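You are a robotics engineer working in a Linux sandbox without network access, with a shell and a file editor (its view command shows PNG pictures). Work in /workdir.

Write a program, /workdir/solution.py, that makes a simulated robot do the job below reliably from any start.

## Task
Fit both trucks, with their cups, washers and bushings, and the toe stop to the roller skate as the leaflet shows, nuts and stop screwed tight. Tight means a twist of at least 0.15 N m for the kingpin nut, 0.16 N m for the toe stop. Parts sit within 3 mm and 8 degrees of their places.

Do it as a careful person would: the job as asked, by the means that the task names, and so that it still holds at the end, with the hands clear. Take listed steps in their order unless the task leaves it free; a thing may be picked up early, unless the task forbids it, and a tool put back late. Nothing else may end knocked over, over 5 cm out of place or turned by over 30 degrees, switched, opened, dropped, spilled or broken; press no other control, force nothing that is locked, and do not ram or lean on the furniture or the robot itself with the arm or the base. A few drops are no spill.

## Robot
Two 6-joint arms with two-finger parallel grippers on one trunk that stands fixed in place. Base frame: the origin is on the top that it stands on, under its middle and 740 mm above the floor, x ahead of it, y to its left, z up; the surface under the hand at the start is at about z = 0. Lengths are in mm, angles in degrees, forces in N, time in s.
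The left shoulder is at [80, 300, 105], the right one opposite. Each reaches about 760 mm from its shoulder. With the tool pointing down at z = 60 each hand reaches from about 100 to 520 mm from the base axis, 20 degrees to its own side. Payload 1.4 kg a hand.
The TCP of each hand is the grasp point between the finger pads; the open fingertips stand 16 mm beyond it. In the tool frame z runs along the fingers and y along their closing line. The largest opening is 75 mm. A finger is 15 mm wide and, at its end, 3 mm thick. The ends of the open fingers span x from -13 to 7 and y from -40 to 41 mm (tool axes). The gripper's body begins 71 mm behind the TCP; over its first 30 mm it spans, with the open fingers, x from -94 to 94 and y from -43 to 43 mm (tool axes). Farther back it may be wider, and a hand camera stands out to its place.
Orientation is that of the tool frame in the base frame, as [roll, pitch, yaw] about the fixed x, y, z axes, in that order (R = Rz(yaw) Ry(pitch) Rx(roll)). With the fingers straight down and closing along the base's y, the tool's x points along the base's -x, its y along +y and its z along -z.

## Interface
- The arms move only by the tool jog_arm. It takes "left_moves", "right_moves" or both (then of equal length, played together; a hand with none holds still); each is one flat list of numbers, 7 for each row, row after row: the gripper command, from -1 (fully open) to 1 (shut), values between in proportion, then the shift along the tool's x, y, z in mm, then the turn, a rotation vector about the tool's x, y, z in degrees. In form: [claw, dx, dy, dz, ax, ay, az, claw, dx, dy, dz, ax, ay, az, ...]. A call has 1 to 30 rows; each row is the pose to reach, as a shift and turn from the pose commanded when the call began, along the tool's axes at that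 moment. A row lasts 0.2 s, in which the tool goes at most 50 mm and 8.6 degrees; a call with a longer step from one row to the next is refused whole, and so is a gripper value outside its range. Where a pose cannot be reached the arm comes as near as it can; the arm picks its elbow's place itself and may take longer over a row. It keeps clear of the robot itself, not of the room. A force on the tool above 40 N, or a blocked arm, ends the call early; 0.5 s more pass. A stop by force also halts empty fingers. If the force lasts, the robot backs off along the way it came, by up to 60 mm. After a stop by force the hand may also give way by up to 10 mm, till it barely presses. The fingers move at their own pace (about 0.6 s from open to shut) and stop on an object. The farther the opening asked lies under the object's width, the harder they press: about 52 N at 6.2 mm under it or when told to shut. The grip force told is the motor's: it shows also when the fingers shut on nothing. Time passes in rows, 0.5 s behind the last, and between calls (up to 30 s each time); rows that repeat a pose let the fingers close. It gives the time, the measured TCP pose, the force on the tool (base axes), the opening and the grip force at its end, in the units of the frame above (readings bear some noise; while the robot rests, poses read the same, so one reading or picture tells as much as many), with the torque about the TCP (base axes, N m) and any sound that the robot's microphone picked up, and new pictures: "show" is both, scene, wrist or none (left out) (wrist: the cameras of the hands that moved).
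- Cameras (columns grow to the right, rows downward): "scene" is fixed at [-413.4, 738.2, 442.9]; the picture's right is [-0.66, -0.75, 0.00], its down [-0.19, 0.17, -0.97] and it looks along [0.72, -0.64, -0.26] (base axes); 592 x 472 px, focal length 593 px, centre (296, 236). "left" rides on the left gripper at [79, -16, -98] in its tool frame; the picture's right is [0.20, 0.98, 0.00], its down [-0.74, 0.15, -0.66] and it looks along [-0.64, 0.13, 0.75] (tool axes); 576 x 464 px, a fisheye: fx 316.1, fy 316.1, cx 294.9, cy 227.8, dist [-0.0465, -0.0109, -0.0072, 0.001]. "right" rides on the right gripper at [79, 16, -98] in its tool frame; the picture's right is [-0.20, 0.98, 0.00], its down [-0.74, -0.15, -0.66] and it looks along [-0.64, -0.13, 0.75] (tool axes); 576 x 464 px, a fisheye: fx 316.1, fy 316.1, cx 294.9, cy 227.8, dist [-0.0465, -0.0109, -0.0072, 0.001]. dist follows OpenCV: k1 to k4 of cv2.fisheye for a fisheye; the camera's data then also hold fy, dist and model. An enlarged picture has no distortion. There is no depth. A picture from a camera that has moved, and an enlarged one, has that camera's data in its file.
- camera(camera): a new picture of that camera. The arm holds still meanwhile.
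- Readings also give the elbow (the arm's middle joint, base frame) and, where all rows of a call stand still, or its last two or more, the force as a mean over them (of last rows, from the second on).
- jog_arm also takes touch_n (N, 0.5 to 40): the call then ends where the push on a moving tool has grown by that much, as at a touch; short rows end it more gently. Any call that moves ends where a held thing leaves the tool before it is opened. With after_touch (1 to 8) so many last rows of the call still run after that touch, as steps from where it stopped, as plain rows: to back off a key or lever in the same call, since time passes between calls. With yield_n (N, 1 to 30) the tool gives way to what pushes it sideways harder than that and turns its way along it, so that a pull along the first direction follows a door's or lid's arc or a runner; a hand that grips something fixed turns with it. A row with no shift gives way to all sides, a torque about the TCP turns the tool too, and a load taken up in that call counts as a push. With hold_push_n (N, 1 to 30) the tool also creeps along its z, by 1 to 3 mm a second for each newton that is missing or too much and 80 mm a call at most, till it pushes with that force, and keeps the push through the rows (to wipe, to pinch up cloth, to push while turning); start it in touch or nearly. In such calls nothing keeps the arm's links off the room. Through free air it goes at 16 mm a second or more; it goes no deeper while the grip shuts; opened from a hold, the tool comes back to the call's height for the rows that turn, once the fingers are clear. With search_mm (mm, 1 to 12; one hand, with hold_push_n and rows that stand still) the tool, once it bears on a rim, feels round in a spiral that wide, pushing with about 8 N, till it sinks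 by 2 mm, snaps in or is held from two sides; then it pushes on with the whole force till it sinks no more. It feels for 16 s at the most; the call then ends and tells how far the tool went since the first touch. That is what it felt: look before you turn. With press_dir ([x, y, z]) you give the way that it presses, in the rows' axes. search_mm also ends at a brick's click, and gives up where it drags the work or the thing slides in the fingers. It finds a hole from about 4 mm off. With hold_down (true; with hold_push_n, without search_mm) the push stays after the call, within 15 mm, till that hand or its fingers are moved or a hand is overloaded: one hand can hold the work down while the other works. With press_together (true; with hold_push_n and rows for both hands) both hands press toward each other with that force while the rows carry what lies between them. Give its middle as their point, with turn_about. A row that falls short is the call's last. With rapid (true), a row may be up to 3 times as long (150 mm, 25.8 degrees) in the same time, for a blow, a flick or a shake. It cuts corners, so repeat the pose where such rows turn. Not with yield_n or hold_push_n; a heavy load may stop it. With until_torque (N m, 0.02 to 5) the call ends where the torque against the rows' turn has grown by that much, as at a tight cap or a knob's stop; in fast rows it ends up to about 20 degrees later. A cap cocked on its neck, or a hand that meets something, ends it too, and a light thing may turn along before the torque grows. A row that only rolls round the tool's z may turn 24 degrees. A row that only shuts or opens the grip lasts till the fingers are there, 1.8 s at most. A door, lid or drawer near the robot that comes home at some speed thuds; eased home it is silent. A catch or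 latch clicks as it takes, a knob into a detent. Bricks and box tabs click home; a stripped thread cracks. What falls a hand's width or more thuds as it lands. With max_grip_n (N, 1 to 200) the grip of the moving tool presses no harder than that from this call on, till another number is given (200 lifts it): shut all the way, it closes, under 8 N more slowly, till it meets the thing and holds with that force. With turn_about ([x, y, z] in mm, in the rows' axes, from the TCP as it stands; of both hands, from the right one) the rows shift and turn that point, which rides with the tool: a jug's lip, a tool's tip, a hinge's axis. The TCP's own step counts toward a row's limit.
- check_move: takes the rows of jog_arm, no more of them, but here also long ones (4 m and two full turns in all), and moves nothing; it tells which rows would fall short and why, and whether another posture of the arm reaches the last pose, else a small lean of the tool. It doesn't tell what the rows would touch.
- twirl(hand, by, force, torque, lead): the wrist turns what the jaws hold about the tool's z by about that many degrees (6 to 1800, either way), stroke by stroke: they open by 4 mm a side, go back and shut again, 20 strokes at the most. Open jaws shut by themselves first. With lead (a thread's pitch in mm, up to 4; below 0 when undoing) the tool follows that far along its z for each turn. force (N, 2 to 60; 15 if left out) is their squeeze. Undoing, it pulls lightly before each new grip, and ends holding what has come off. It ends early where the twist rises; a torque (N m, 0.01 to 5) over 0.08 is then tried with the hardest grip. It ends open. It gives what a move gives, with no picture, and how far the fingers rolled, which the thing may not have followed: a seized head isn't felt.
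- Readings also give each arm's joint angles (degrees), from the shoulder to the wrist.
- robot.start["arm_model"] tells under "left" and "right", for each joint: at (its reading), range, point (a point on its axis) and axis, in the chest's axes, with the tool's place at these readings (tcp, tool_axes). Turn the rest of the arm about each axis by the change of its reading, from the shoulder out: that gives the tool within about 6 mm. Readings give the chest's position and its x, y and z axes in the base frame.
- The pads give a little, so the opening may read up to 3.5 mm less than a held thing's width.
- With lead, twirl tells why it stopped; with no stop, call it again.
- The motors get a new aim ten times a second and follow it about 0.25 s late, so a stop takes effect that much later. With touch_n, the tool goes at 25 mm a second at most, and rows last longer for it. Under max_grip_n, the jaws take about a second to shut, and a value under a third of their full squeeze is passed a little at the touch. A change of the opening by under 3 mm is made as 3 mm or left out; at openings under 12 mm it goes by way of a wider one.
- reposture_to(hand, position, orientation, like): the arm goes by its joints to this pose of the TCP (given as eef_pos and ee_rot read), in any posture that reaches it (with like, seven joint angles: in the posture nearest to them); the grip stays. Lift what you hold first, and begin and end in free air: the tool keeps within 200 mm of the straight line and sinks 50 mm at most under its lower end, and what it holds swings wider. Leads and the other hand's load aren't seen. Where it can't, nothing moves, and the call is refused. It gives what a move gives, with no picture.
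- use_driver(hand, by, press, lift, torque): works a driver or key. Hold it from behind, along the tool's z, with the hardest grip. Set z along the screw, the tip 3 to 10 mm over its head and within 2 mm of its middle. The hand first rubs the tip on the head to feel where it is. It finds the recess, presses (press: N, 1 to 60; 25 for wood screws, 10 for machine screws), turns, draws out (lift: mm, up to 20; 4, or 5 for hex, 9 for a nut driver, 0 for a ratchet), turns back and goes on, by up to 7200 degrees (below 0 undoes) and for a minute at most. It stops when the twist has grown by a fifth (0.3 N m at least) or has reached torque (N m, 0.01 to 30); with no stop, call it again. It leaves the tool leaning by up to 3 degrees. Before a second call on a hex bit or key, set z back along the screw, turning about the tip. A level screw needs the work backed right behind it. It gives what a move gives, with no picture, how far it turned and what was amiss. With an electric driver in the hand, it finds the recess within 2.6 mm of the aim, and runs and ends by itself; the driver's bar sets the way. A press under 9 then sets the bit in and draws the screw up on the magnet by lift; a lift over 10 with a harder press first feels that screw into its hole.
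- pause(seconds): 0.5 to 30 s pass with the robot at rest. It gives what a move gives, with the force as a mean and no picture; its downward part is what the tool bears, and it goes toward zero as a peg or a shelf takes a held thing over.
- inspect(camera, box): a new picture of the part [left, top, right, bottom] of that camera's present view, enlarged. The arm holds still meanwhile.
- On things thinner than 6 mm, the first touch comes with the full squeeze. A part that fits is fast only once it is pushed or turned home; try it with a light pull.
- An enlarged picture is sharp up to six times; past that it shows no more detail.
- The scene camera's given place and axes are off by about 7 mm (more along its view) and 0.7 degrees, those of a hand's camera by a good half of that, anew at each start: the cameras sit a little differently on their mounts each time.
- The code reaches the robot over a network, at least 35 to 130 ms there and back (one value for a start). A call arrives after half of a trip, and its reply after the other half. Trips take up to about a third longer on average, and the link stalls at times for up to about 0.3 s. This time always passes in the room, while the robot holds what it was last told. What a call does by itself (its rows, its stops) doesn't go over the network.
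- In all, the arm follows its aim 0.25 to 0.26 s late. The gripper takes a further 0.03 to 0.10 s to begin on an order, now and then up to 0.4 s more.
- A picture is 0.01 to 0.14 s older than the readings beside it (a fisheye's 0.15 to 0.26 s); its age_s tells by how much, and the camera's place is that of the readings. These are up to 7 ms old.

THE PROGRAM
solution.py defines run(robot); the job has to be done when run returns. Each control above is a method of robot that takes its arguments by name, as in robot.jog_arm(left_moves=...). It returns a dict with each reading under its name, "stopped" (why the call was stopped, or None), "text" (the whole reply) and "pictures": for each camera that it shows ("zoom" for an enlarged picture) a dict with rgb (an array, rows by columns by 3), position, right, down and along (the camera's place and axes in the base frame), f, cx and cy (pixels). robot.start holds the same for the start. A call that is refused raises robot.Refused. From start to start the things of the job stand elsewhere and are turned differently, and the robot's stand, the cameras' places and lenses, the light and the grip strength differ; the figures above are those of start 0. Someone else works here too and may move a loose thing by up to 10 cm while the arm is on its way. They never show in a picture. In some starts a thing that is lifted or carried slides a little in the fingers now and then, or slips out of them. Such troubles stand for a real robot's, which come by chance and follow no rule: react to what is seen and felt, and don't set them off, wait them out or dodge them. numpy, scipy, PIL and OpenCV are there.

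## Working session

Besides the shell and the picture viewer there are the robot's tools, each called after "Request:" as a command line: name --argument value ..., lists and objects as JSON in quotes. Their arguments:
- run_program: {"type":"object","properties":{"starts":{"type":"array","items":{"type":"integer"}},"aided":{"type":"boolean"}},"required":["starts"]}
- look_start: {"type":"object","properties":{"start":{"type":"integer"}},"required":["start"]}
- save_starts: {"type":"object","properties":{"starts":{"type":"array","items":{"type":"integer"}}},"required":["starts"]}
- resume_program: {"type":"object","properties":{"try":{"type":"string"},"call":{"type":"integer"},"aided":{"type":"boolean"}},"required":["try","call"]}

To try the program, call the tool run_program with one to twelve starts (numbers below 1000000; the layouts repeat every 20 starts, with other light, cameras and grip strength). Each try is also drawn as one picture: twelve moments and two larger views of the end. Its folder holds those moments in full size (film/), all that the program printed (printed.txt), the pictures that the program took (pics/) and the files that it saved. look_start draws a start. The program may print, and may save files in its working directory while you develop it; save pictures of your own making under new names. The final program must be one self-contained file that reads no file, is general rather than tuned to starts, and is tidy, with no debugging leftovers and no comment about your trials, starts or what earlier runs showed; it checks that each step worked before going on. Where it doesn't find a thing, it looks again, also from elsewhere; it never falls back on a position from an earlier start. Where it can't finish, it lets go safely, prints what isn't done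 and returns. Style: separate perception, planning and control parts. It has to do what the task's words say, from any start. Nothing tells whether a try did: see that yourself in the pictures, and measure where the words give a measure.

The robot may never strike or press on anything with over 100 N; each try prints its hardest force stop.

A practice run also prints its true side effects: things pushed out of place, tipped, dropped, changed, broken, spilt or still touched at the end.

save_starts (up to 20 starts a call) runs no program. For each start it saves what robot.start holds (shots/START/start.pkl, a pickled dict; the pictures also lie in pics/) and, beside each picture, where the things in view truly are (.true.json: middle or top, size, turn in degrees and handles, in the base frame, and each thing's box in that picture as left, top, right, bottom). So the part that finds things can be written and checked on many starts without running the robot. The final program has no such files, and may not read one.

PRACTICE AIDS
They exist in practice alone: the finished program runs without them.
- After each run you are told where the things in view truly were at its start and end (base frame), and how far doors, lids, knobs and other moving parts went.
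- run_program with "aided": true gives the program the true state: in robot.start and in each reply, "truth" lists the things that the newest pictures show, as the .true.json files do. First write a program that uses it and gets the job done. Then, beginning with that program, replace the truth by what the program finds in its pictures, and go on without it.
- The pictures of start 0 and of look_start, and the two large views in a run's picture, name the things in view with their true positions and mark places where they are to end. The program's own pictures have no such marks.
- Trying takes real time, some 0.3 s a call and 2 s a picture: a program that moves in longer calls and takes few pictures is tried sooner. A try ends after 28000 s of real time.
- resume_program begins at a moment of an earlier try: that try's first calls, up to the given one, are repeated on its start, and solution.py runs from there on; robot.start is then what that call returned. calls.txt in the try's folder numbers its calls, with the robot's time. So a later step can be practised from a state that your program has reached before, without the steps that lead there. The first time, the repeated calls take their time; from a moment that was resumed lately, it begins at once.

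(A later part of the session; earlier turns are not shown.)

```bash
cd /workdir && cat src/g_plan.py
```

```text
class Seat:
    """Where a part is to end. Over its `pose`, the part first meets the skate at the height `entry`
    and is let go at the height `release`."""

    def __init__(self, name, kind, base, height, entry, release):
        self.name, self.kind, self.pose = name, kind, base @ shift(EZ * height)
        self.entry, self.release = entry - height, release - height
        self.threaded = kind in (NUT, STOP)

    def at(self, height):
        return shift(EZ * height) @ self.pose


def seats():
    """The leaflet's steps, in their order."""
    axles = [pin @ turn(EZ * yaw) for pin, yaw in zip(PINS, (90, -90))]
    layers = [("cup", CUP, SOCKETS, 7.9, SOCKET_TOP + 7.9, 7.4),
              ("lower washer", WASHER, PINS, 5.2, PIN_TOP + 1.2, 30),
              ("lower bushing", BUSHING, PINS, 12.4, PIN_TOP + 6, 30),
              ("truck", TRUCK, axles, 21, PIN_TOP + 2.6, 20),
              ("upper bushing", BUSHING, PINS, 29.6, PIN_TOP + 6, 44),
              ("upper washer", WASHER, PINS, 36.8, PIN_TOP + 1.2, 45),
              ("nut", NUT, PINS, 43.5, PIN_TOP + 5.5, 48.1)]
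    return [Seat(f"{end} {name}", kind, base, *heights) for name, kind, bases, *heights in layers
            for end, base in zip(("rear", "front"), bases)] + [Seat("toe stop", STOP, BOSS, 29.1, BOSS_TOP + 19, 31.1)]


LEANS = np.array([-75, -60, -45, -30, -15, 0, 12, 22, 28, 34, 40, 46, 53, 62, 75, 88])
BEARINGS = np.arange(-180, 180, 6)
LIFT, LOW_LIFT, NUDGE, CUP_TWIST = 85.0, 52.0, 60.0, 48
OVERVIEW = np.array([0, -30, 110, 84, 85, 0.0])
PARKINGS = np.array([(swing, *bends, 90, 0.0) for swing in (-10, -30, -55, -80, -110)
                     for bends in ((0, 95, 75), (-30, 110, 75), (-35, 85, 60), (20, 55, 70))])


class Grip:
    """The tool's pose in a part's frame. The pads are over `spot`, and the fingertips as low as it is."""

    def __init__(self, spot, bearing, lean, width, cost, roll=0):
        T = pose(aim(bearing, lean, roll)) @ shift(-PAD)
        self.pose = shift(spot - EZ * place_beads(T, TIP_CORNERS)[..., 2:].min(-2)) @ T
        self.lean, self.width, self.cost = lean, width, cost


@functools.cache
def grips(kind):
    """The ways to hold a part, cheapest first. Round parts take these turned about z as well."""
    if kind is TRUCK:
        found = [Grip((x, 0, -4), 180, lean, 15, abs(lean - 58) / 20)
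                 for lean, x in ((44, 41.8), (50, 41.7), (56, 41.5), (64, 41.1), (75, 40.3), (88, 39))]
        found += [Grip((x, 0, z), 0, -lean, 15, 3)
                  for lean, x, z in ((55, 37.5, -9), (65, 39, -8), (75, 40.5, -3), (88, 39.5, -3))]
        found += [Grip((38.3, 0, -1), bearing, sign * lean, 15, 3)
                  for lean in (100, 110, 120) for bearing, sign in ((180, 1), (0, -1))]
        found += [Grip((27.6, 0, 3.6), bearing, lean, 23, 1 + abs(lean - 38) / 20)
                  for lean in LEANS[abs(LEANS) < 50] for bearing in (-90, 90)]
        found += [Grip((1.5, 0, -9), bearing, sign * lean, 26, 6)
                  for lean in range(10, 81, 10) for bearing, sign in ((0, 1), (180, -1))]
    else:
        found = [Grip((x, 0, kind.grip_floor + z), 0, lean, 2 * kind.radius, (abs(x) + z) / 3 + abs(lean - 38) / 20)
                 for lean in LEANS for x, z in ((0, 0), (0, 2), (-3, 0), (3, 0))]
        if kind is WASHER:
            found += [Grip((0, 0, -0.7), 0, lean, 24, 2 + abs(lean - 30) / 20 + 5 * (abs(lean) > 42)) for lean in LEANS]
        if not kind.two_sided:
            found += [Grip((0, 0, kind.half - 12), 0, lean, 2 * kind.radius, 4) for lean in range(120, 241, 15)]
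        if kind is not STOP:
            found += [Grip((0, 0, 0), 0, 90, 2 * kind.half, 5, roll) for roll in (-90, 90)]
    return sorted(found, key=lambda grip: grip.cost)


class Hold:
    """A way for an arm to take or leave a part whose `pose` is turned so that the grip applies to it.

    The hand comes down from the height `lift`, and `then` is the hold at which it will let go.
    """

    def __init__(self, cost=np.inf, arm=None, pose=None, grip=None, opening=None, lift=None, then=None):
        self.cost, self.arm, self.pose, self.grip = cost, arm, pose, grip
        self.opening, self.lift, self.then = opening, lift, then

    def __lt__(self, other):
        return self.cost < other.cost

    def __bool__(self):
        return self.arm is not None


def spins(kind, degrees=BEARINGS):
    return ORIGIN[None] if kind is TRUCK else pose(rot(np.asarray(degrees)[:, None] * EZ))


def swings(cost):
    """How far one can turn clockwise from each of BEARINGS before the cost is infinite."""
    angles = np.full(len(cost), -6)
    for i in np.tile(np.flatnonzero(np.isfinite(cost)), 2):
        angles[i] = angles[i - 1] + 6
    return angles


def raised(T, height, way=EZ):
    return shift(way * height) @ T


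def way_out(T):
    """The most upward direction that is square to the line on which the fingers close."""
    closing = T[..., :3, 1]
    return unit(EZ - closing * closing[..., 2:])


class Planner:
    """Chooses grips, postures and viewpoints, shunning holds like those that have `failed`."""

    def __init__(self, world):
        self.world, self.rng = world, np.random.default_rng(0)
        self.failed = []

    def space(self, arm, gap=None, target=None, at=None, other=None, clutter=0.0, parts=True):
        """`target` is a part that the fingers may touch, put `at` a pose; `other` are postures of the other arm;
        things not yet seen may lie anywhere up to the height `clutter`."""
        obstacles = FIXTURES + [slab(ORIGIN, (-700, -900, -50), (500, 900, clutter))] * bool(clutter)
        for part in self.world.parts:
            if part is target:
                obstacles += [(at @ T, half) for T, half in part.kind.guards if at is not None]
            elif not part.frame.parent and (parts or part.seat):
                obstacles += [(part.frame.T @ T, half) for T, half in part.kind.bulk]
        return Space(arm, obstacles, () if other is None else self.world.other(arm).body(other), gap)

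    @staticmethod
    def strain(space, stages, leeway=0.0):
        """What it costs to take the tool through poses of shape (stages, choices, 4, 4); infinite where it can't."""
        stages = np.array(stages)
        cost, ends = np.full(stages.shape[1], np.inf), stages[[0, -1]]
        alive = np.flatnonzero(slack(backward(space.arm.side, inverse(space.base) @ ends)).min(0) > -3)
        if len(alive):
            gaps = space.hand_clearance(stages[:, alive].reshape(-1, 4, 4), 2.0)
            alive = alive[gaps.reshape(len(stages), -1).min(0) > 0.3 - leeway]
        if len(alive):
            T = ends[:, alive].reshape(-1, 4, 4)
            q = space.arm.solve(T, 2)
            room, gaps = slack(q), space.arm_gaps(q).min(0)
            each = ramp(room, 13, 3) + ramp(gaps, 20, 3) + 3 * ramp(gaps, 12, 3)
            each += 2 * ramp(space.things.clearance(T, space.hand, 10.0), 10, 0)
            each += ramp(space.arm.side * (space.base[1, 3] - T[:, 1, 3]), 0, 150)
            cost[alive] = np.where((room > 4.5 - leeway) & (gaps > 4 - leeway), each, np.inf).reshape(2, -1).sum(0)
        return cost

    def placing(self, arm, in_part, width, seat, leeway=0.0):
        """How best to bring a part to its seat with the tool at the pose `in_part`."""
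        space = self.space(arm, parts=False)
        space.hand = hand_beads(arm.side, width + 6)
        poses = seat.pose @ spins(seat.kind)
        stages = [raised(poses @ in_part, height) for height in (seat.release, seat.entry, seat.entry + 18)]
        cost = self.strain(space, stages, leeway)
        if seat.threaded:
            cost = np.where(swings(cost) >= 24, cost / 2 + 80 / np.clip(swings(cost), 1, 90), np.inf)
        else:
            cost = np.where(swings(cost) >= CUP_TWIST * (seat.kind is CUP), cost, np.inf)
            cost += np.abs(arm.solve(poses @ in_part)[:, 4] - 90) / 30
        return Hold(cost.min(), arm, poses[cost.argmin()]) if np.isfinite(cost.min()) else Hold()

    def swing(self, arm, seat, T, opening):
        """For the tool's pose T at a seat, turned by each of BEARINGS, how far it can swing clockwise."""
        space = self.space(arm, parts=False)
        space.hand = hand_beads(arm.side, opening)
        poses = seat.pose @ spins(seat.kind) @ inverse(seat.pose) @ T
        return swings(self.strain(space, [raised(poses, h) for h in (0, 8)], -0.7)), poses

    def screwing(self, seat):
        """The longest stroke at a seat that can be entered halfway: its angle, the arm, and the tool's first pose."""
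        options = []
        for arm, lean in itertools.product(self.world.arms, (46, 52, 58)):
            grip = Grip((0, 0, seat.kind.grip_floor), 0, lean, 2 * seat.kind.radius, 0)
            angles, poses = self.swing(arm, seat, seat.pose @ grip.pose, grip.width + 13)
            angle = min(angles.max(), 114)
            first = angles.argmax() - (angles.max() - angle) // 12
            if slack(arm.solve(raised(poses[first - angle // 12], 40))) < 3:
                angle = 0
            merit = angle + angles.max() / 10 - abs(lean - 52) + self.rng.uniform(0, 10 * len(self.failed))
            options.append((merit, angle, arm, poses[first]))
        return max(options, key=lambda option: option[0])[1:]

    def holding(self, space, kind, T, grip, limit=np.inf):
        """The cheapest way, under a limit, to have the fingers round a part that lies at T."""
        faces = [T @ turn(EX * flip) for flip in (0, 180)[:1 + kind.two_sided]]
        poses = np.concatenate([T @ spins(kind, np.arctan2(T[2, 1], T[2, 0]) / DEG + BEARINGS[::2]) for T in faces])
        tools = poses @ grip.pose
        level = (np.abs(tools[:, 2, 1]) < 0.55) & (tools[:, 2, 2] < -0.3)
        poses, tools, best = poses[level], tools[level], Hold(limit)
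        low = LIFT if kind is TRUCK and T[2, 2] > 0.7 else LOW_LIFT
        for margin, lift, extra in ((14, LIFT, 0), (10, low, 1.2), (7, low, 2)):
            if len(tools) and grip.cost + extra < best.cost:
                space.hand = hand_beads(space.arm.side, grip.width + margin)
                cost = self.strain(space, [raised(tools, h, way_out(tools)) for h in (0, 6, 12, 20, 35, 50, lift)])
                cost += 6 * np.abs(tools[:, 2, 1]) + grip.cost + extra
                for hold in self.failed:
                    apart = norm(to_twist(inverse(hold.pose @ hold.grip.pose) @ tools))
                    cost += 3 * (hold.arm is space.arm) * ramp(apart, 60, 0)
                best = min(best, Hold(cost.min(), space.arm, poses[cost.argmin()], grip, grip.width + margin, lift))
        return best or Hold()

    def still_free(self, hold, part, T):
        """Whether the hand can still go down to the pose T round a part that has been measured anew."""
        space = self.space(hold.arm, hold.opening, part, part.frame.T)
        poses = raised(T, np.arange(0, hold.lift, 8)[:, None], way_out(T))
        return space.things.clearance(poses, space.hand).min() > -2

    def fits_at(self, arm, seat, T):
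        """Whether the hand has room to come down to a seat with the pose T."""
        space = self.space(arm, parts=False)
        space.hand = hand_beads(arm.side, arm.gap)
        return np.isfinite(self.strain(space, [raised(T[None], h) for h in (seat.release, seat.entry + 10)], 4)[0])

    def picking(self, part, T, onward):
        """The cheapest way to take a part from the pose T, where `onward(arm, grip)` is the hold that follows."""
        best = Hold()
        for arm in self.world.arms:
            space = self.space(arm, target=part, at=T)
            for grip in grips(part.kind):
                then = grip.cost < best.cost and onward(arm, grip)
                hold = then and self.holding(space, part.kind, T, grip, best.cost - then.cost)
                if hold:
                    best, hold.then, hold.cost = hold, then, hold.cost + then.cost
        return best

    def rests(self, part, side=0):
        """Poses, in no order, in which a part can lie on free and even ground; on one side only, if given."""
        kind, count = part.kind, 1500
        places = self.rng.uniform((-200, -450, 0), (110, 450, 0), (count, 3))
        places[:, 2] = floor_level(places)
        if kind is TRUCK:
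            halfway = [(58, 38)] if part.axis[2] < 0.3 else [(-5, 31)] if part.frame.world[2, 0] < -0.5 else []
            lying = np.array([shift(EZ * height) @ turn(-EY * tilt) @ shift(-AXLE[:3, 3])
                              for tilt, height in [(26, 27)] + halfway])
        else:
            dipping = unit(EX - EZ / 4)
            axes = {WASHER: [EZ], STOP: [EX, dipping, dipping, -EZ]}.get(kind, [EZ, EX, dipping])
            lying = np.array([pose(rot_onto(EZ, axis), EZ * kind.drop(axis)) for axis in axes])
        poses = pose(rot(self.rng.uniform(0, 360, (count, 1)) * EZ), places) @ lying[np.arange(count) % len(lying)]
        around = place_beads(poses, kind.beads)[:, :, None] + 35 * heading(np.arange(0, 360, 45))
        even = (floor_level(around) == places[:, 2, None, None]).all((1, 2)) & (places[:, 1] * side > -60)
        room = self.space(self.world.arms[0], target=part).things.clearance(poses, kind.beads)
        return poses[even & (room > (10 if kind is TRUCK else 25))]

    def leaving(self, arm, part, grip, T):
        return self.holding(self.space(arm, target=part, at=T), part.kind, T, grip)

    def detour(self, part, seat, to_seat):
        """A way to move a part to where it is easier to take; failing that, to turn it as far as may be."""
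        takes = sorted(filter(None, (self.leaving(arm, part, grip, part.frame.T)
                                     for arm in self.world.arms for grip in grips(part.kind))))
        takes = list({(take.arm, take.grip.lean, take.grip.pose[:3, 1].round().tobytes()): take
                      for take in takes[::-1]}.values())
        found, rests = [], self.rests(part, np.sign(seat.pose[1, 3]) * (part.kind is TRUCK))[:150]

        def moves(T, extra):
            leaves = ((take, self.leaving(take.arm, part, take.grip, T)) for take in takes)
            return min((Hold(take.cost + leave.cost + extra, take.arm, take.pose, take.grip, take.opening, take.lift,
                             leave) for take, leave in leaves if leave), default=Hold())

        for T in rests:
            onward = takes and len(found) < 6 and self.picking(part, T, to_seat)
            found += filter(None, [onward and moves(T, onward.cost)])
        if not found:
            for T in rests[:30]:
                turned = norm(rotvec(T[:3, :3].T @ part.frame.T[:3, :3])) * (part.kind is TRUCK)
                found.append(moves(T, 400 - turned - 50 * T[2, 2]))
        return min(filter(None, found), default=Hold())

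    def fetching(self, parts, seat):
        """The part to take and the hold for it. The hold that follows is at the seat if it has no grip."""
        to_seat = functools.cache(lambda arm, grip: self.placing(arm, grip.pose, grip.width, seat))
        options = [(self.picking(part, part.frame.T, to_seat), part) for part in parts]
        for part in parts:
            if min(hold for hold, _ in options).cost > (14 if part is parts[0] else 100):
                options.append((self.detour(part, seat, to_seat), part))
        return min(options, key=lambda option: option[0])[::-1]

    def nudging(self, part):
        """A hold beside a part from which the fingertips can push it, along the hold's x, to where it has more room."""
        draws, best = self.rng.uniform(0, (360, 360, 45, 360), (6000, 4)), Hold()
        targets = self.rng.choice(place_beads(part.frame.T, part.kind.beads[:2]), len(draws))
        poses = pose(rot(draws[:, :1] * EZ), targets)
        path = np.array([raised(part.frame.T, NUDGE * share, poses[:, :3, 0]) for share in (0.4, 0.7, 1)])
        places, spot = path[..., :3, 3], (-part.kind.beads[0, 3] - 14, 0, 2 if part.kind is WASHER else -2.5)
        bases = apply(self.world.calibration.base, np.array([shoulder(-1), shoulder(1)]))
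        room = self.space(self.world.arms[0], target=part).things.clearance(path.reshape(-1, 4, 4), part.kind.beads)
        reach, wanted = norm((places[-1, :, None] - bases)[..., :2]).min(1), 300 if part.kind is TRUCK else 170
        from_skate = norm(np.maximum(np.abs(places[-1, :, :2]) - (0, 70), 0))
        worth = room.reshape(3, -1).mean(0) / 5 + from_skate.clip(0, wanted - 70) / 8
        worth += (reach.clip(0, wanted) - reach.clip(380, None)) / 8
        worth[(floor_level(places) > floor_level(part.centre)).any(0)] = -np.inf
        tools = poses @ Grip(spot, *draws.T[1:3], 0, 0, draws[:, 3]).pose
        stages = np.array([raised(tools, NUDGE * share, poses[:, :3, 0]) for share in np.linspace(0, 1, 5)])
        stages = [*stages[::-1], *[raised(stages[-1], height) for height in (25, LOW_LIFT)]]
        for arm in self.world.arms:
            cost = self.strain(self.space(arm, 6), [raised(tools, height) for height in (0, 25, LOW_LIFT)])
            cost += self.strain(self.space(arm, 6, part), stages)
            cost += draws[:, 2] / 20 - worth
            i = cost.argmin()
            best = min(best, Hold(cost[i], arm, poses[i], Grip(spot, *draws[i, 1:3], 6, 0, draws[i, 3]), 6, LOW_LIFT))
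        return best

    def viewpoints(self, space, target, elevations, distances, count=4000):
        """Free postures in which the arm's camera has the target beside its fingers, and the camera's poses."""
        arm, draw = space.arm, lambda low, high: self.rng.uniform(low, high, (count, 1))
        R = rot(draw(0, 360) * EZ) @ rot((90 + draw(*elevations)) * EY)
        eyes = target - R[:, :, 2] * draw(*distances)
        cameras = pose(R @ rot(draw(0, 360) * EZ) @ rot(draw(-18, 18) * EY - draw(17, 26) * EX), eyes)
        T = cameras @ inverse(arm.camera.T)
        chosen = np.flatnonzero(slack(backward(arm.side, inverse(space.base) @ T)) > 3)[:300]
        if not len(chosen):
            return np.zeros((0, 6)), cameras[:0]
        q = arm.solve(T[chosen])
        free = (slack(q) > 3) & (space.clearance(q) > 18)
        return q[free], cameras[chosen][free]

    def parking(self, arm, worker_postures):
        """The posture that best keeps an arm out of the other's way, and the gap that it leaves."""
        gaps = np.minimum(self.space(arm, other=worker_postures, clutter=CLUTTER).clearance(PARKINGS), 25)
        return PARKINGS[(gaps > gaps.max() - 2).argmax()], gaps.max()

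    def searching(self, arm, points, interest):
        """The posture, high over whatever may lie about, that shows the most of interest, and how much that is."""
        space = self.space(arm, WIDE_OPEN, other=self.world.other(arm).q, clutter=CLUTTER)
        likely = points[self.rng.choice(len(points), 4000, p=interest / interest.sum())]
        q, cameras = self.viewpoints(space, likely, (30, 90), (230, 420))
        if not len(q):
            return None, 0.0
        gains = self.world.view_quality(arm, cameras, likely[:300]).mean(1) / (1 + norm(q - arm.q) / 400)
        return q[gains.argmax()], gains.max()

    def watching(self, arm, worker_postures, scene, spots, across):
        """A posture from which the arm sees these spots, as nearly square to `across` as it can."""
        target = spots.mean(0)
        space = self.space(arm, WIDE_OPEN, other=worker_postures, clutter=CLUTTER)
        q, cameras = self.viewpoints(space, target, (8, 40), (150, 250), 8000)
        solids, costs = solids_of(scene), []
        for eye in cameras[:, :3, 3]:
            depth, which = cast_rays(solids, eye, unit(spots - eye))
            hidden = depth < norm(spots - eye) - [22 * (solids[i][0].paint != "finger") for i in which]
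            sight = unit(target - eye)
            costs.append(8 * hidden.mean() + 4 * (unit(sight[:2]) @ unit(across[:2])) ** 2 + 3 * abs(sight[2] + 0.35)
                         + norm(target - eye) / 100)
        return q[np.argmin(costs)] if costs else None
```

```bash
cd /workdir && cat src/h_rig.py src/i_scout.py
```

```text
# ======================================================================================
# Control
# ======================================================================================

class Trouble(Exception):
    """A step didn't work."""


# A fit to a picture that shows too little can fail in its arithmetic. That counts as trouble, too.
MISHAPS = Trouble, ArithmeticError, IndexError, ValueError, cv2.error


class Rig:
    """Moves the arms and takes pictures."""

    RUN_UP = np.array([1.0, 0, 0, 0, 1.5, 1.5])

    def __init__(self, robot, world, planner):
        self.robot, self.world, self.planner = robot, world, planner

    def play(self, arm, postures, opening=None, **options):
        """Commands one posture a row; gives the reason for a stop, if there was one."""
        openings = np.minimum(np.broadcast_to(arm.opening if opening is None else opening, len(postures)), WIDE_OPEN)
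        postures, arm.opening = np.array(postures), openings[-1]
        while len(postures):
            poses = forward(arm.side, postures[:30])
            twists = to_twist(inverse(arm.goal) @ poses)
            count = int(np.cumprod(norm(twists[:, :3]) < 165).sum())
            rows = np.c_[1 - 2 * openings[:count] / WIDE_OPEN, twists[:count, 3:], twists[:count, :3]]
            try:
                reply = self.robot.jog_arm(**{arm.name + "_moves": rows.ravel().tolist()}, **options)
            except self.robot.Refused as refusal:
                return str(refusal)
            for step in np.diff([backward(arm.side, arm.goal), *postures[:count]], axis=0):
                arm.backlash = np.clip(arm.backlash + step / 0.35, -1, 1)
            for each in self.world.arms:
                each.read(reply)
            if reply["stopped"]:
                arm.goal = forward(arm.side, arm.q)
                return reply["stopped"]
            arm.goal, postures, openings = poses[count - 1], postures[count:], openings[count:]
            if "out of reach" in reply["text"]:
                arm.adrift = True
                if np.abs(backward(arm.side, arm.goal) - arm.q).max() > 2.5:
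                    arm.goal = forward(arm.side, arm.q)
                    self.restart(arm)
                    return "out of reach"
        return None

    def restart(self, arm):
        """Makes sure of the commanded pose after the arm has fallen short of one."""
        T = forward(arm.side, arm.q)
        angles = Rotation.from_matrix(T[:3, :3]).as_euler("xyz", degrees=True)
        with contextlib.suppress(self.robot.Refused):
            arm.read(self.robot.reposture_to(hand=arm.name, position=T[:3, 3].tolist(), orientation=angles.tolist()))
            arm.goal, arm.adrift = T, False

    @staticmethod
    def glide(arm, start, end):
        """Postures from start to end that begin and end gently and keep to the limits of a row."""
        for count in itertools.count(1):
            share = 0.5 - 0.5 * np.cos(np.linspace(0.4, np.pi - 0.4, count + 1)) / np.cos(0.4)
            postures = start + (end - start) * share[:, None]
            poses = forward(arm.side, postures)
            steps = to_twist(inverse(poses[:-1]) @ poses[1:])
            if norm(steps[:, :3]).max() < 8.2 and norm(steps[:, 3:]).max() < 46:
                return list(postures[1:])

    def follow(self, arm, waypoints, opening=None, **options):
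        if slack(np.array(waypoints)).min() < -3:
            raise Trouble(f"the {arm.name} arm doesn't reach that far")
        waypoints = [backward(arm.side, arm.goal), *np.clip(waypoints, JOINT_LOW + 0.2, JOINT_HIGH - 0.2)]
        stop = self.play(arm, sum((self.glide(arm, a, b) for a, b in zip(waypoints, waypoints[1:])), []),
                         opening, **options)
        if stop:
            raise Trouble(f"the {arm.name} arm was stopped: {stop}")

    def travel(self, arm, q, opening=None):
        """Goes to a posture, round whatever is in the way."""
        gap = opening or arm.gap
        if gap < arm.gap - 5:
            self.grip(arm, gap, 1)
        level = min(lowest(arm.true_pose(end), arm.hand(gap)) for end in (arm.q, q))
        space = self.planner.space(arm, gap, other=self.world.other(arm).q, clutter=np.clip(level - 3, 35, CLUTTER))
        routes = (space.route(arm.q, q, self.planner.rng, margin) for margin in (18, 12, 7) if slack(q) > 0)
        route = next(filter(None, routes), None)
        if route is None:
            raise Trouble(f"the {arm.name} arm has no way to go")
        self.follow(arm, route + [q], opening)
        if arm.adrift:
            self.restart(arm)

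    def settle(self, arm, T, tolerance=0.55):
        """Brings the tool to a pose by the same run-up each time, so that friction and backlash repeat."""
        middle, low = arm.solve(np.array([raised(T, 3.2), T]))
        high = low + 2.5 * (middle - low)
        for _ in range(4):
            self.follow(arm, np.array([high - self.RUN_UP] * 2 + [high] * 2 + [middle, low, low]) + arm.lag)
            arm.lag = np.clip(arm.lag + (low - arm.q) * (0.5 if arm.lag.any() else 1), -3, 3)
            if norm((arm.tool.T - T)[:2, 3]) < tolerance:
                break

    def trim(self, arm, T, tolerance=0.8):
        """Commands beyond a pose by as much as the tool stays short of it."""
        for _ in range(2):
            if norm((arm.tool.T - T)[:3, 3]) > tolerance:
                arm.lag = np.clip(backward(arm.side, arm.goal) - arm.q, -3, 3)
                self.follow(arm, [arm.solve(T) + arm.lag])

    def slide(self, arm, T, start, end, pace=4.0, way=EZ):
        """Moves straight between two heights over a pose, `pace` mm a row."""
        heights = np.linspace(start, end, int(abs(end - start) / pace) + 2)[1:]
        self.follow(arm, arm.solve(raised(T, heights[:, None], way)) + arm.lag)

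    def rise(self, arm):
        """Lifts the hand until it is clear of the table and the skate, or as far as it goes."""
        heights, T, arm.lag = np.arange(0, 101, 10), arm.tool.T, np.zeros(6)
        poses = raised(T, heights[:, None])
        reached = np.cumprod(slack(arm.solve(poses)) > 1) > 0
        gaps = np.where(reached, self.planner.space(arm, clutter=CLUTTER).hand_clearance(poses, 10.0), -np.inf)
        if gaps.argmax():
            self.slide(arm, T, 0, heights[gaps.argmax()], 8)

    def make_way(self, arm, postures):
        """Parks the other arm clear of these postures."""
        other = self.world.other(arm)
        parked, gap = self.planner.parking(other, np.vstack([postures, arm.q]))
        if gap < -4:
            raise Trouble(f"the {other.name} arm can't make way")
        if norm(other.q - parked) > 6:
            self.travel(other, parked)

    def grip(self, arm, opening, rows=3, **options):
        self.follow(arm, [backward(arm.side, arm.goal)] * rows, opening, **options)

    def picture(self, arm):
        return Picture(self.robot.camera(camera=arm.name)["pictures"][arm.name], arm.camera, arm.cast)

    def close_up(self, arm, centre, radius):
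        """An enlarged picture of a sphere."""
        sight = apply(inverse(arm.camera.world), centre)
        half = np.clip(arm.lens.focal[0] * radius / norm(sight), 40, 200)
        middle = np.clip(arm.lens.pixels(sight), half, arm.lens.size - half)
        corners = [int(v) for v in (*(middle - half), *(middle + half))]
        return Picture(self.robot.inspect(camera=arm.name, box=corners)["pictures"]["zoom"], arm.camera, arm.cast)


GROUND = np.stack(np.meshgrid(np.arange(-390, 371, 20), np.arange(-610, 591, 20), 15.0), -1).reshape(-1, 3)
GROUND = np.r_[GROUND, list(itertools.product((-30, -10, 10, 30), range(-100, 101, 20), [SKATE_TOP + 8]))]
PAINTS = {"pink": (STOP,), "yellow": (BUSHING,), "steel": (CUP, WASHER)}
LOOKALIKES = {STOP: (TRUCK,), BUSHING: (NUT,)}


class Scout:
    """Looks for the board and the parts.

    `interest` tells where on the GROUND it still pays to look, and `fallen` what kind may lie on the skate.
    """

    def __init__(self, world, planner, rig):
        self.world, self.planner, self.rig, self.fallen = world, planner, rig, None
        self.start_afresh(50)

    def start_afresh(self, spread_mm):
        self.interest = np.exp(-norm(np.maximum(np.abs(GROUND[:, :2]) - MAT_HALF - 20, 0)) / spread_mm)
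        self.dismissed = []

    def find_board(self, start):
        world, rig = self.world, self.rig
        nominal = {arm: arm.camera.T for arm in world.arms}
        for arm in world.arms:
            world.find_mount(arm, [Picture(start["pictures"][arm.name], arm.camera)], nominal[arm])
        for swing in (0, 12, -12):
            for arm in world.arms:
                rig.follow(arm, [OVERVIEW + (swing, 0, 0, 0, 0, 0)] * 2)
            pictures = {arm: rig.picture(arm) for arm in world.arms}
            if world.find_board(pictures) > 300:
                break
        else:
            raise Trouble("the board isn't to be seen")
        for arm, picture in pictures.items():
            world.find_cast(arm, picture)
            world.find_mount(arm, [rig.close_up(arm, arm.tool.T[:3, 3], 50), picture], nominal[arm])
            world.find_hand(arm, picture)
            world.find_cast(arm, picture)
        for arm, picture in pictures.items():
            self.notice(arm, picture)

    def look(self, arm):
        picture = self.rig.picture(arm)
        self.world.find_hand(arm, picture)
        self.notice(arm, picture)

    def search(self, found, views):
        """Looks round from up to so many places until found()."""
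        for _ in range(views):
            if found():
                break
            options = [(*self.planner.searching(arm, GROUND, self.interest), arm) for arm in self.world.arms]
            q, gain, arm = max(options, key=lambda option: option[1])
            if gain > 0:
                with contextlib.suppress(Trouble):
                    self.rig.travel(arm, q, WIDE_OPEN)
                    self.look(arm)
        return found()

    def take_stock(self):
        self.search(lambda: self.world.missing(*KIT) <= 0, 14)

    def seek(self, kind):
        """The loose parts of a kind, or only those on the skate. If there is none, all parts are sought anew."""
        world = self.world

        def aloft():
            return [part for part in world.loose(kind) if part.aloft]

        self.search(lambda: aloft() or world.missing(kind) <= 0, 6)
        if not self.search(lambda: world.loose(kind), 14):
            for part in world.loose(*KIT):
                world.parts.remove(part)
            self.fallen = kind
            self.start_afresh(150)
            self.take_stock()
            raise Trouble(f"no {kind.name} was to be found")
        return aloft() or world.loose(kind)

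    def suspect(self, place, spread_mm):
        self.interest = np.maximum(self.interest, np.exp(-norm((GROUND - place)[:, :2]) / spread_mm))

    def lose(self, part):
        self.suspect(part.centre, 120)
        self.world.parts.remove(part)
        self.world.sort_rings()
        self.dismissed = []
        if part.centre[2] > SKATE_TOP and (np.abs(part.centre[:2]) < (110, 180)).all():
            self.fallen = part.kind

    def notice(self, arm, picture):
        """Strikes off the parts that a picture shows to be gone, and looks closely at what is new in it."""
        world = self.world
        if self.fallen and world.missing(self.fallen) <= 0:
            self.fallen = None
        spotter = Spotter(world, picture, bool(self.fallen))
        if spotter.gone:
            for part in spotter.gone:
                self.lose(part)
            spotter = Spotter(world, picture, bool(self.fallen))
        self.interest *= 1 - 0.9 * world.view_quality(arm, [arm.camera.world], GROUND)[0]
        if world.missing(WASHER) > 0:
            self.check_pegs(arm)
        for paint, kinds in PAINTS.items():
            if paint == "steel" and world.missing(*kinds) > 0:
                spotter = Spotter(world, picture, bool(self.fallen))
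            for place, area in spotter.spots(paint):
                if any(part.covers(place) for part in world.parts):
                    continue
                axle, share = spotter.axle(place) if paint == "pink" else (None, 0)
                if share > 0.62:
                    view = self.rig.close_up(arm, axle[:3, 3], 100)
                    self.adopt(view, place, *identify_truck(world.scene(), view, axle))
                elif area < (2200 if paint == "pink" else 1100) and self.worth_a_look(place, kinds):
                    view = self.rig.close_up(arm, place, 45)
                    self.adopt(view, place, *identify_round(world.scene(), view, place, kinds))

    def worth_a_look(self, place, kinds):
        looks = sum(norm(place - other) < 20 for other in self.dismissed)
        if self.world.missing(*kinds, *LOOKALIKES.get(kinds[0], ())) > 0:
            return looks < (2 if CUP in kinds else 4)
        return looks < 1 and CUP not in kinds

    def check_pegs(self, arm):
        places = np.array(WASHER_PEGS)[:, :3, 3] + EZ * 23.2
        for place, quality in zip(places, self.world.view_quality(arm, [arm.camera.world], places)[0]):
            if quality > 0.3 and not any(part.covers(place) for part in self.world.parts):
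                if self.worth_a_look(place, PAINTS["steel"]):
                    view, guess = self.rig.close_up(arm, place, 35), Part(WASHER, shift(place))
                    self.adopt(view, place, *best_match(self.world.scene(), view, [guess], 8, (2, 2, 4, 1)))

    def adopt(self, view, place, part, support):
        if support < (0.5 if part.kind is WASHER else 0.42):
            self.dismissed.append(place)
            if part.kind not in PAINTS["steel"]:
                self.suspect(place, 30)
            return
        for other in self.world.loose(*KIT):
            if norm(other.centre - part.centre) < 12 or (other.kind is part.kind and other.covers(part.centre)):
                self.world.parts.remove(other)
        self.world.parts.append(part)
        self.classify(part, view)

    def classify(self, part, view):
        if part.kind in (NUT, BUSHING):
            part.nut_odds += nut_odds(self.world.scene(part), view, part)
            self.world.sort_rings()

    def confirm(self, arm, part, afresh):
        """Fits a loose part from close by; raises Trouble if it doesn't lie as it was thought to."""
        world, kind, before = self.world, part.kind, part.frame.T
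        if part not in world.parts:
            raise Trouble(f"a {kind.name} was moved")
        view = self.rig.close_up(arm, part.centre, 90 if kind is TRUCK else kind.radius + 24)
        part.doubt(*((3, 3, 4, 2) if kind is TRUCK else (1.5, 1.5, 4, 1)))
        support = world.find_part(part, [view], 8)
        if afresh and part.centre[2] < 60:
            scene = world.scene(part)
            other, rival = (identify_truck(scene, view, part.frame.T @ shift(AXLE[:3, 3])) if kind is TRUCK else
                            identify_round(scene, view, part.centre, [kind]))
            if rival > max(support + 0.04, 0.3):
                part.frame.T, support = nearest_twin(kind, other.frame.T, before), rival
        if support < (0.34 if afresh and kind in PAINTS["steel"] else 0.22):
            self.lose(part)
            raise Trouble(f"a {kind.name} was moved")
        self.classify(part, view)
        change = to_twist(inverse(before) @ part.frame.T)
        if norm(change[:3]) > 8 or norm(change[3:]) > 8:
            raise Trouble(f"a {kind.name} lies otherwise than it seemed")
```

```bash
cd /workdir && ls runs/031_start340 | head -30; grep -n "blocked" runs/031_start340/notes.txt runs/031_start340/calls.txt | cut -c1-260; cat mk.sh; ls dev
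```

```text
calls.txt
cp_0041.pkl
cp_0110.pkl
cp_0150.pkl
cp_0185.pkl
cp_0284.pkl
cp_0324.pkl
cp_0364.pkl
cp_0399.pkl
cp_0458.pkl
cp_0510.pkl
cp_0543.pkl
cp_0575.pkl
cp_0610.pkl
cp_0641.pkl
cp_0690.pkl
cp_0778.pkl
cp_0846.pkl
cp_0878.pkl
film
film.png
learn.pkl
log.pkl
notes.txt
ov_0005_hand0.jpg
ov_0006_hand0.jpg
ov_0007_id.jpg
ov_0008_id.jpg
ov_0009_id.jpg
ov_0010_id.jpg
runs/031_start340/notes.txt:299:[723 1234s 2052] TROUBLE the right arm was stopped: stopped in row 30 (right hand): the arm was blocked; the commanded pose is now the measured one approach make_way travel follow
cat src/*.py dev/rec.py dev/hooks.py "$@" dev/trace.py > solution.py
base0.py
bundle.py
cp.py
ed.py
explore.py
fake.py
goals.py
hooks.py
lag.py
load.py
rec.py
trace.py
viz.py
zoo.py
```

```bash
cd /workdir && grep -n "can't be gripped\|left the tool\|was moved\|nudge\|reach that" runs/031_start345/notes.txt | cut -c1-260 | head -40
```

```text
139:[283 447s 686] TROUBLE the left arm was stopped: stopped in row 5 (left hand): the held thing left the tool; the commanded pose is now the measured one bring place travel follow
148:[297 475s 724] TROUBLE a truck lay where it can't be gripped run run fit bring
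155:[312 508s 773] TROUBLE a truck lay where it can't be gripped run run fit bring
162:[325 536s 813] TROUBLE a truck lay where it can't be gripped run run fit bring
169:[339 561s 851] TROUBLE a truck lay where it can't be gripped run run fit bring
176:[353 592s 892] TROUBLE a truck lay where it can't be gripped run run fit bring
183:[366 618s 935] TROUBLE a truck lay where it can't be gripped run run fit bring
190:[380 642s 972] TROUBLE a truck lay where it can't be gripped run run fit bring
202:[407 686s 1025] TROUBLE a truck was moved fit bring put_down confirm
338:[759 1270s 2215] TROUBLE the left arm doesn't reach that far bring place slide follow
```

```bash
cd /workdir && sed -n 270,320p runs/031_start340/notes.txt | cut -c1-260; sed -n 718,728p runs/031_start340/calls.txt | cut -c1-300
```

```text
[659 1091s 1657]  stroke 0.00 114 114 F (-1,0,-0) M 0.03 19.2 pad (-0.3,-0.4,5.0) want 7.2
[660 1095s 1672]  stroke 0.00 114 114 F (-2,-1,1) M 0.03 20.8 pad (-0.2,-1.5,5.1) want 6.8
[661 1100s 1686]  stroke 0.00 114 114 F (-2,-0,0) M 0.07 19.2 pad (-0.1,0.1,4.6) want 6.4
[662 1104s 1702]  stroke 0.00 114 114 F (-3,-2,-1) M 0.04 20.8 pad (-0.3,-0.8,5.0) want 6.0
[663 1104s 1704]  seen l(-0.0,-0.2,-0.0) (0.41) (0.5) nut(0.4,37.3,247.4) t1 d (0.4,-1.7,0.2) TRUE nut(-0,2,-0) t0
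[664 1109s 1724]  stroke 0.00 114 114 F (-0,-0,-0) M 0.05 19.2 pad (-0.2,-0.6,5.3) want 5.9
[674 1121s 1784]  stroke 0.28 114 108 F (-0,-1,-1) M 0.10 20.8 pad (0.3,-1.1,4.3) want 5.9
[675 1121s 1786]  seen l(-0.7,-0.8,0.9) (0.37) (0.5) nut(-0.2,39.3,246.6) t2 d (-0.2,0.3,-0.4) TRUE nut(0,-0,0) t0
[683 1132s 1850]  stroke 0.28 114 83 F (-1,-3,-1) M 0.34 19.4 pad (1.0,-1.2,3.5) want 5.5
[684 1132s 1852]  seen l(-0.4,-0.7,0.1) (0.49) (0.5) nut(-0.0,39.1,245.6) t1 d (-0.0,0.1,-1.1) TRUE nut(0,-0,0) t0
[686 1137s 1873]  stroke 0.28 114 10 F (-2,-0,0) M 0.37 20.7 pad (2.6,0.6,4.1) want 4.6
[687 1137s 1875]  seen l(-0.2,-0.6,-0.2) (0.43) (0.7) nut(0.7,39.9,246.1) t2 d (0.7,0.9,0.3) TRUE nut(-1,-1,-0) t0
[690 1144s 1884] STEP front nut
[690 1144s 1890] PICK nut(-139.7,254.7,13.3) t53 right cost 12.1 lean 88 w22 o36 DETOUR (-17,-382,12)
[695 1166s 1906]  hand r True (0.1,0.2,0.3,0.6,-0.1,-0.5)
[696 1166s 1907]  part 0.57 nut(-139.4,254.0,11.6) t50 TRUE nut(0,0,-1) t50
[700 1170s 1916]  part 0.71 nut(-139.3,254.1,11.4) t49 TRUE nut(0,-0,-0) t50
[704 1175s 1942] TROUBLE the right hand doesn't hold the part as it should fit bring pick check_grip
[706 1179s 1962] PICK nut(-139.3,254.1,11.9) t49 right cost 17.6 lean 88 w22 o36 DETOUR (101,-373,12)
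[708 1189s 1967]  hand r True (-0.3,0.0,0.4,0.4,1.8,1.1)
[709 1189s 1969]  part 0.71 nut(-137.5,260.2,11.0) t51 TRUE nut(-0,-1,-0) t51
[713 1194s 1981]  part 0.77 nut(-137.0,257.8,8.7) t52 TRUE nut(-1,1,2) t51
[717 1199s 2003] TROUBLE the right hand doesn't hold the part as it should fit bring pick check_grip
[719 1203s 2018] NUDGE nut(-137.0,257.8,12.0) t52
[719 1203s 2022] LOSE nut(-137.0,257.8,12.0) t52
[719 1203s 2022] TROUBLE a nut lay where it can't be gripped run run fit bring
[721 1216s 2031]  hand l True (0.2,-0.3,0.1,-0.9,-0.7,-0.6)
[722 1216s 2032]  found 0.44 nut(-137.5,261.0,10.7) t57 (8) TRUE nut(0,-0,0) t54
[722 1216s 2040] PICK nut(-137.5,261.0,12.2) t57 left cost 20.2 lean -75 w22 o32 DETOUR (-66,433,12)
[723 1234s 2052] TROUBLE the right arm was stopped: stopped in row 30 (right hand): the arm was blocked; the commanded pose is now the measured one approach make_way travel follow
[723 1234s 2061] PICK nut(-137.5,261.0,12.2) t57 left cost 21.7 lean -75 w22 o32 DETOUR (-14,281,23)
[727 1252s 2073]  hand l True (0.1,0.2,-0.1,1.1,-0.3,0.0)
[728 1252s 2074]  part 0.58 nut(-137.4,261.1,11.6) t54 TRUE nut(0,-0,-1) t54
[731 1255s 2077]  part 0.54 nut(-136.5,260.9,11.7) t53 TRUE nut(-0,0,-1) t54
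[737 1263s 2093]  held 19.5 (0.1,-0.9,-0.1,-2.1,0.0,0.2) (24)
[739 1267s 2099]  hand l True (0.1,0.2,-0.1,0.5,-0.4,-0.3)
[742 1272s 2103]  letgo nut(-14.5,279.8,24.7) t91 F (0,0,0) 19.5
[745 1276s 2107]  hand l True (-0.0,0.2,-0.4,0.9,-0.3,-0.5)
[746 1276s 2109]  part 0.70 nut(-15.8,280.0,21.7) t90 TRUE nut(-0,1,0) t90
[746 1276s 2110] PICK nut(-15.8,280.0,23.0) t90 left cost 1.6 lean 46 w22 o36 
[749 1285s 2116]  hand l True (0.1,-0.1,0.4,-0.3,-0.2,0.2)
[750 1285s 2117]  part 0.27 nut(-15.9,281.0,22.6) t90 TRUE nut(-0,0,-1) t90
[754 1290s 2121]  part 0.26 nut(-15.0,281.9,21.7) t90 TRUE nut(-1,-1,0) t90
[759 1297s 2131]  held 19.2 (-0.1,-0.4,0.1,-1.1,-0.0,0.1) (35)
[764 1312s 2153]  seen l(-0.5,-0.1,-0.2) r(0.1,0.1,-0.0) (0.28,0.39) (0.5,0.5) nut(-0.3,-27.8,265.2) t1 d (1.6,-0.2,0.5) TRUE nut(0,1,-0) t2
[769 1319s 2163]  seen l(0.3,0.0,0.2) r(-0.3,0.5,0.0) (0.25,0.33) (0.4,0.5) nut(0.2,-29.0,260.8) t1 d (-0.1,0.0,0.0) TRUE nut(-0,0,0) t0
[772 1322s 2174]  seen l(-0.1,0.2,0.2) r(-0.0,0.2,0.1) (0.25,0.30) (0.5,0.5) nut(0.2,-29.4,253.9) t1 d (-0.2,0.2,0.3) TRUE nut(-0,0,0) t0
[775 1332s 2226]  letgo nut(-0.3,-30.6,253.4) t0 F (1,-1,2) 19.2
[778 1335s 2231]  seen l(-0.8,0.5,0.5) (0.46) (0.4) nut(0.5,-29.5,253.5) t1 d (0.5,-0.5,-0.4) TRUE nut(-1,1,1) t0
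[778 1335s 2231] TIGHTEN
[782 1345s 2240]  seen r(0.3,0.3,-0.4) (0.42) (0.3) nut(0.2,-28.7,253.3) t1 d (-0.3,0.8,-0.1) TRUE nut(-0,-0,1) t0
718 1200.2 s jog_arm
719 1202.9 s jog_arm
720 1216.0 s jog_arm
721 1216.1 s camera
722 1216.5 s inspect
723 1234.1 s jog_arm
724 1246.5 s jog_arm
725 1247.5 s jog_arm
726 1252.2 s jog_arm
727 1252.3 s camera
728 1252.6 s inspect
```

```bash
cd /workdir && sed -n 132,212p runs/031_start345/notes.txt | cut -c1-240
```

```text
[270 423s 659]  seen r(-0.2,0.3,-0.3) l(0.1,-0.1,-0.1) (0.45,0.51) (0.7,0.5) bus(-0.1,-29.1,215.4) t1 d (-0.1,-0.1,0.2) TRUE bus(0,0,1) t0
[270 423s 659] STEP rear truck
[270 423s 660] PICK tru(34.4,276.9,21.3) t26 left cost 8.5 lean 40 w23 o37 
[274 434s 667]  hand l True (0.1,0.0,-0.1,0.2,-0.6,-0.1)
[275 434s 669]  part 0.51 tru(35.4,276.8,20.3) t26 TRUE tru(-0,-0,-0) t26
[278 438s 673]  part 0.63 tru(35.3,277.8,20.4) t26 TRUE tru(-0,-1,-0) t26
[282 445s 683]  held 23.2 (0.3,-0.0,-0.3,-0.6,0.1,-0.4) (0)
[283 447s 686] TROUBLE the left arm was stopped: stopped in row 5 (left hand): the held thing left the tool; the commanded pose is now the measured one bring place travel follow
[283 447s 686]  letgo tru(36.5,128.8,236.3) t8 F (0,-0,-1) 0.0
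[284 448s 687] LOSE tru(36.5,128.8,236.3) t8
[286 453s 691]  hand l True (-0.2,0.3,-0.1,1.2,0.2,-0.3)
[287 453s 694]  found 0.61 tru(38.2,141.3,25.3) t124 (0) TRUE tru(-1,-0,-1) t125
[287 453s 695] NUDGE tru(38.2,141.3,25.3) t124
[290 461s 702]  hand l True (0.0,0.1,0.1,0.8,0.2,0.1)
[291 461s 703]  part 0.53 tru(37.9,139.7,24.7) t124 TRUE tru(-0,1,0) t125
[297 475s 724] LOSE tru(37.9,139.7,24.7) t124
[297 475s 724] TROUBLE a truck lay where it can't be gripped run run fit bring
[301 479s 728]  hand l True (0.2,-0.1,0.3,-0.8,-0.4,0.3)
[302 479s 731]  found 0.59 tru(72.4,188.5,25.3) t124 (0) TRUE tru(-0,0,-0) t125
[302 479s 738] NUDGE tru(72.4,188.5,25.3) t124
[305 495s 750]  hand l True (0.2,-0.2,-0.2,-0.4,-1.2,-2.4)
[306 495s 751]  part 0.52 tru(71.8,187.3,26.0) t125 TRUE tru(0,1,-1) t125
[312 508s 773] LOSE tru(71.8,187.3,26.0) t125
[312 508s 773] TROUBLE a truck lay where it can't be gripped run run fit bring
[315 512s 777]  hand l True (0.1,-0.0,0.1,0.0,-0.1,-0.4)
[316 512s 781]  found 0.51 tru(55.7,191.3,25.2) t124 (0) TRUE tru(-0,0,-0) t125
[316 512s 781] NUDGE tru(55.7,191.3,25.2) t124
[319 524s 791]  hand l True (0.0,0.2,-0.2,0.7,-1.3,-1.5)
[320 524s 793]  part 0.60 tru(53.9,191.5,26.6) t124 TRUE tru(1,0,-2) t125
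[325 536s 813] LOSE tru(53.9,191.5,26.6) t124
[325 536s 813] TROUBLE a truck lay where it can't be gripped run run fit bring
[328 539s 816]  hand l True (0.0,-0.1,0.1,-0.4,0.1,0.2)
[329 539s 819]  found 0.57 tru(52.4,194.0,25.6) t125 (0) TRUE tru(-1,0,-1) t125
[329 539s 820] NUDGE tru(52.4,194.0,25.6) t125
[332 548s 828]  hand l True (0.1,0.0,-0.1,0.2,-0.1,-0.2)
[333 548s 829]  part 0.60 tru(51.8,192.6,26.4) t124 TRUE tru(-0,1,-2) t125
[339 561s 851] LOSE tru(51.8,192.6,26.4) t124
[339 561s 851] TROUBLE a truck lay where it can't be gripped run run fit bring
[342 567s 856]  hand l True (-0.0,0.1,0.2,0.5,-0.0,0.2)
[343 567s 859]  found 0.63 tru(81.5,219.4,25.2) t124 (0) TRUE tru(-1,-1,-0) t125
[343 567s 860] NUDGE tru(81.5,219.4,25.2) t124
[346 579s 870]  hand l True (0.0,-0.0,-0.1,-0.0,-0.0,-0.0)
[347 579s 871]  part 0.56 tru(80.4,217.8,26.5) t125 TRUE tru(-0,1,-2) t125
[353 592s 892] LOSE tru(80.4,217.8,26.5) t125
[353 592s 892] TROUBLE a truck lay where it can't be gripped run run fit bring
[356 595s 895]  hand l True (0.1,0.1,0.1,0.3,-0.3,0.6)
[357 595s 901]  found 0.66 tru(111.9,274.2,25.6) t126 (0) TRUE tru(0,-0,-1) t127
[357 595s 902] NUDGE tru(111.9,274.2,25.6) t126
[360 605s 911]  hand l True (-0.0,0.1,-0.2,0.9,0.4,-0.1)
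[361 605s 913]  part 0.52 tru(111.9,275.2,26.5) t127 TRUE tru(0,-1,-2) t127
[366 618s 935] LOSE tru(111.9,275.2,26.5) t127
[366 618s 935] TROUBLE a truck lay where it can't be gripped run run fit bring
[369 621s 938]  hand l True (-0.0,-0.1,-0.1,0.3,0.1,-0.3)
[370 621s 941]  found 0.57 tru(88.1,306.4,25.7) t134 (0) TRUE tru(-1,0,-2) t133
[370 621s 941] NUDGE tru(88.1,306.4,25.7) t134
[373 629s 949]  hand l True (0.4,0.1,0.2,0.6,-1.4,0.5)
[374 629s 950]  part 0.64 tru(86.7,307.2,24.6) t133 TRUE tru(1,-1,-1) t133
[380 642s 972] LOSE tru(86.7,307.2,24.6) t133
[380 642s 972] TROUBLE a truck lay where it can't be gripped run run fit bring
[383 647s 978]  hand l True (-0.3,0.0,-0.2,0.1,1.5,-0.0)
[384 647s 981]  found 0.56 tru(66.7,344.5,15.3) t105 (0) TRUE tru(-1,0,-2) t104
[384 647s 987] PICK tru(66.7,344.5,15.3) t105 left cost 16.3 lean 120 w15 o29 DETOUR (97,413,13)
[387 661s 996]  hand l True (-0.1,0.0,-0.0,0.3,0.6,-0.1)
[388 661s 998]  part 0.61 tru(65.8,345.1,15.0) t104 TRUE tru(-0,-1,-2) t104
[392 667s 1005]  part 0.58 tru(66.1,345.2,15.3) t103 TRUE tru(-0,-1,-2) t104
[398 675s 1013]  held 13.3 (0.1,-0.1,0.1,-0.7,0.0,-0.2) (0)
[400 677s 1016]  hand l True (-0.1,0.2,-0.4,1.1,-0.0,-0.1)
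[404 682s 1021]  letgo tru(97.8,413.5,15.4) t58 F (-1,-1,-2) 13.3
[407 686s 1025]  hand l False (0.0,0.0,0.0,0.0,0.0,0.0)
[407 686s 1025] LOSE tru(97.2,412.5,12.8) t58
[407 686s 1025] TROUBLE a truck was moved fit bring put_down confirm
[410 694s 1031]  hand l True (0.2,-0.1,0.1,-0.1,-0.6,-0.2)
[411 694s 1034]  found 0.68 tru(97.4,413.6,9.5) t26 (0) TRUE tru(0,-0,-1) t26
[411 694s 1035] PICK tru(97.4,413.6,9.5) t26 left cost 5.6 lean 64 w15 o29 
[414 703s 1041]  hand l True (-0.1,0.0,-0.2,0.5,0.4,-0.1)
[415 703s 1042]  part 0.44 tru(96.4,413.6,8.7) t28 TRUE tru(1,0,-1) t26
[418 708s 1047]  part 0.37 tru(97.3,413.0,9.7) t25 TRUE tru(1,0,-1) t26
[424 716s 1053]  held 13.7 (-0.1,0.1,-0.2,-0.9,-0.1,-1.6) (0)
[429 725s 1065]  seen l(0.6,-0.7,-0.1) r(0.2,-0.6,-0.9) (0.52,0.62) (0.6,0.6) tru(4.0,42.0,255.6) t3 d (-0.6,0.3,0.5) TRUE tru(0,-0,-0) t4
[432 728s 1069]  seen l(-0.1,-1.0,0.0) r(-0.1,-0.1,-0.1) (0.53,0.63) (0.6,0.6) tru(-0.1,37.8,258.1) t0 d (0.0,-0.0,0.0) TRUE tru(-1,-0,-1) t1
[438 737s 1080]  seen l(-0.0,0.2,-0.0) r(0.0,-0.1,-0.1) (0.53,0.65) (0.6,0.6) tru(1.5,39.8,257.6) t0 d (0.0,0.0,-0.0) TRUE tru(-0,-0,-1) t1
```

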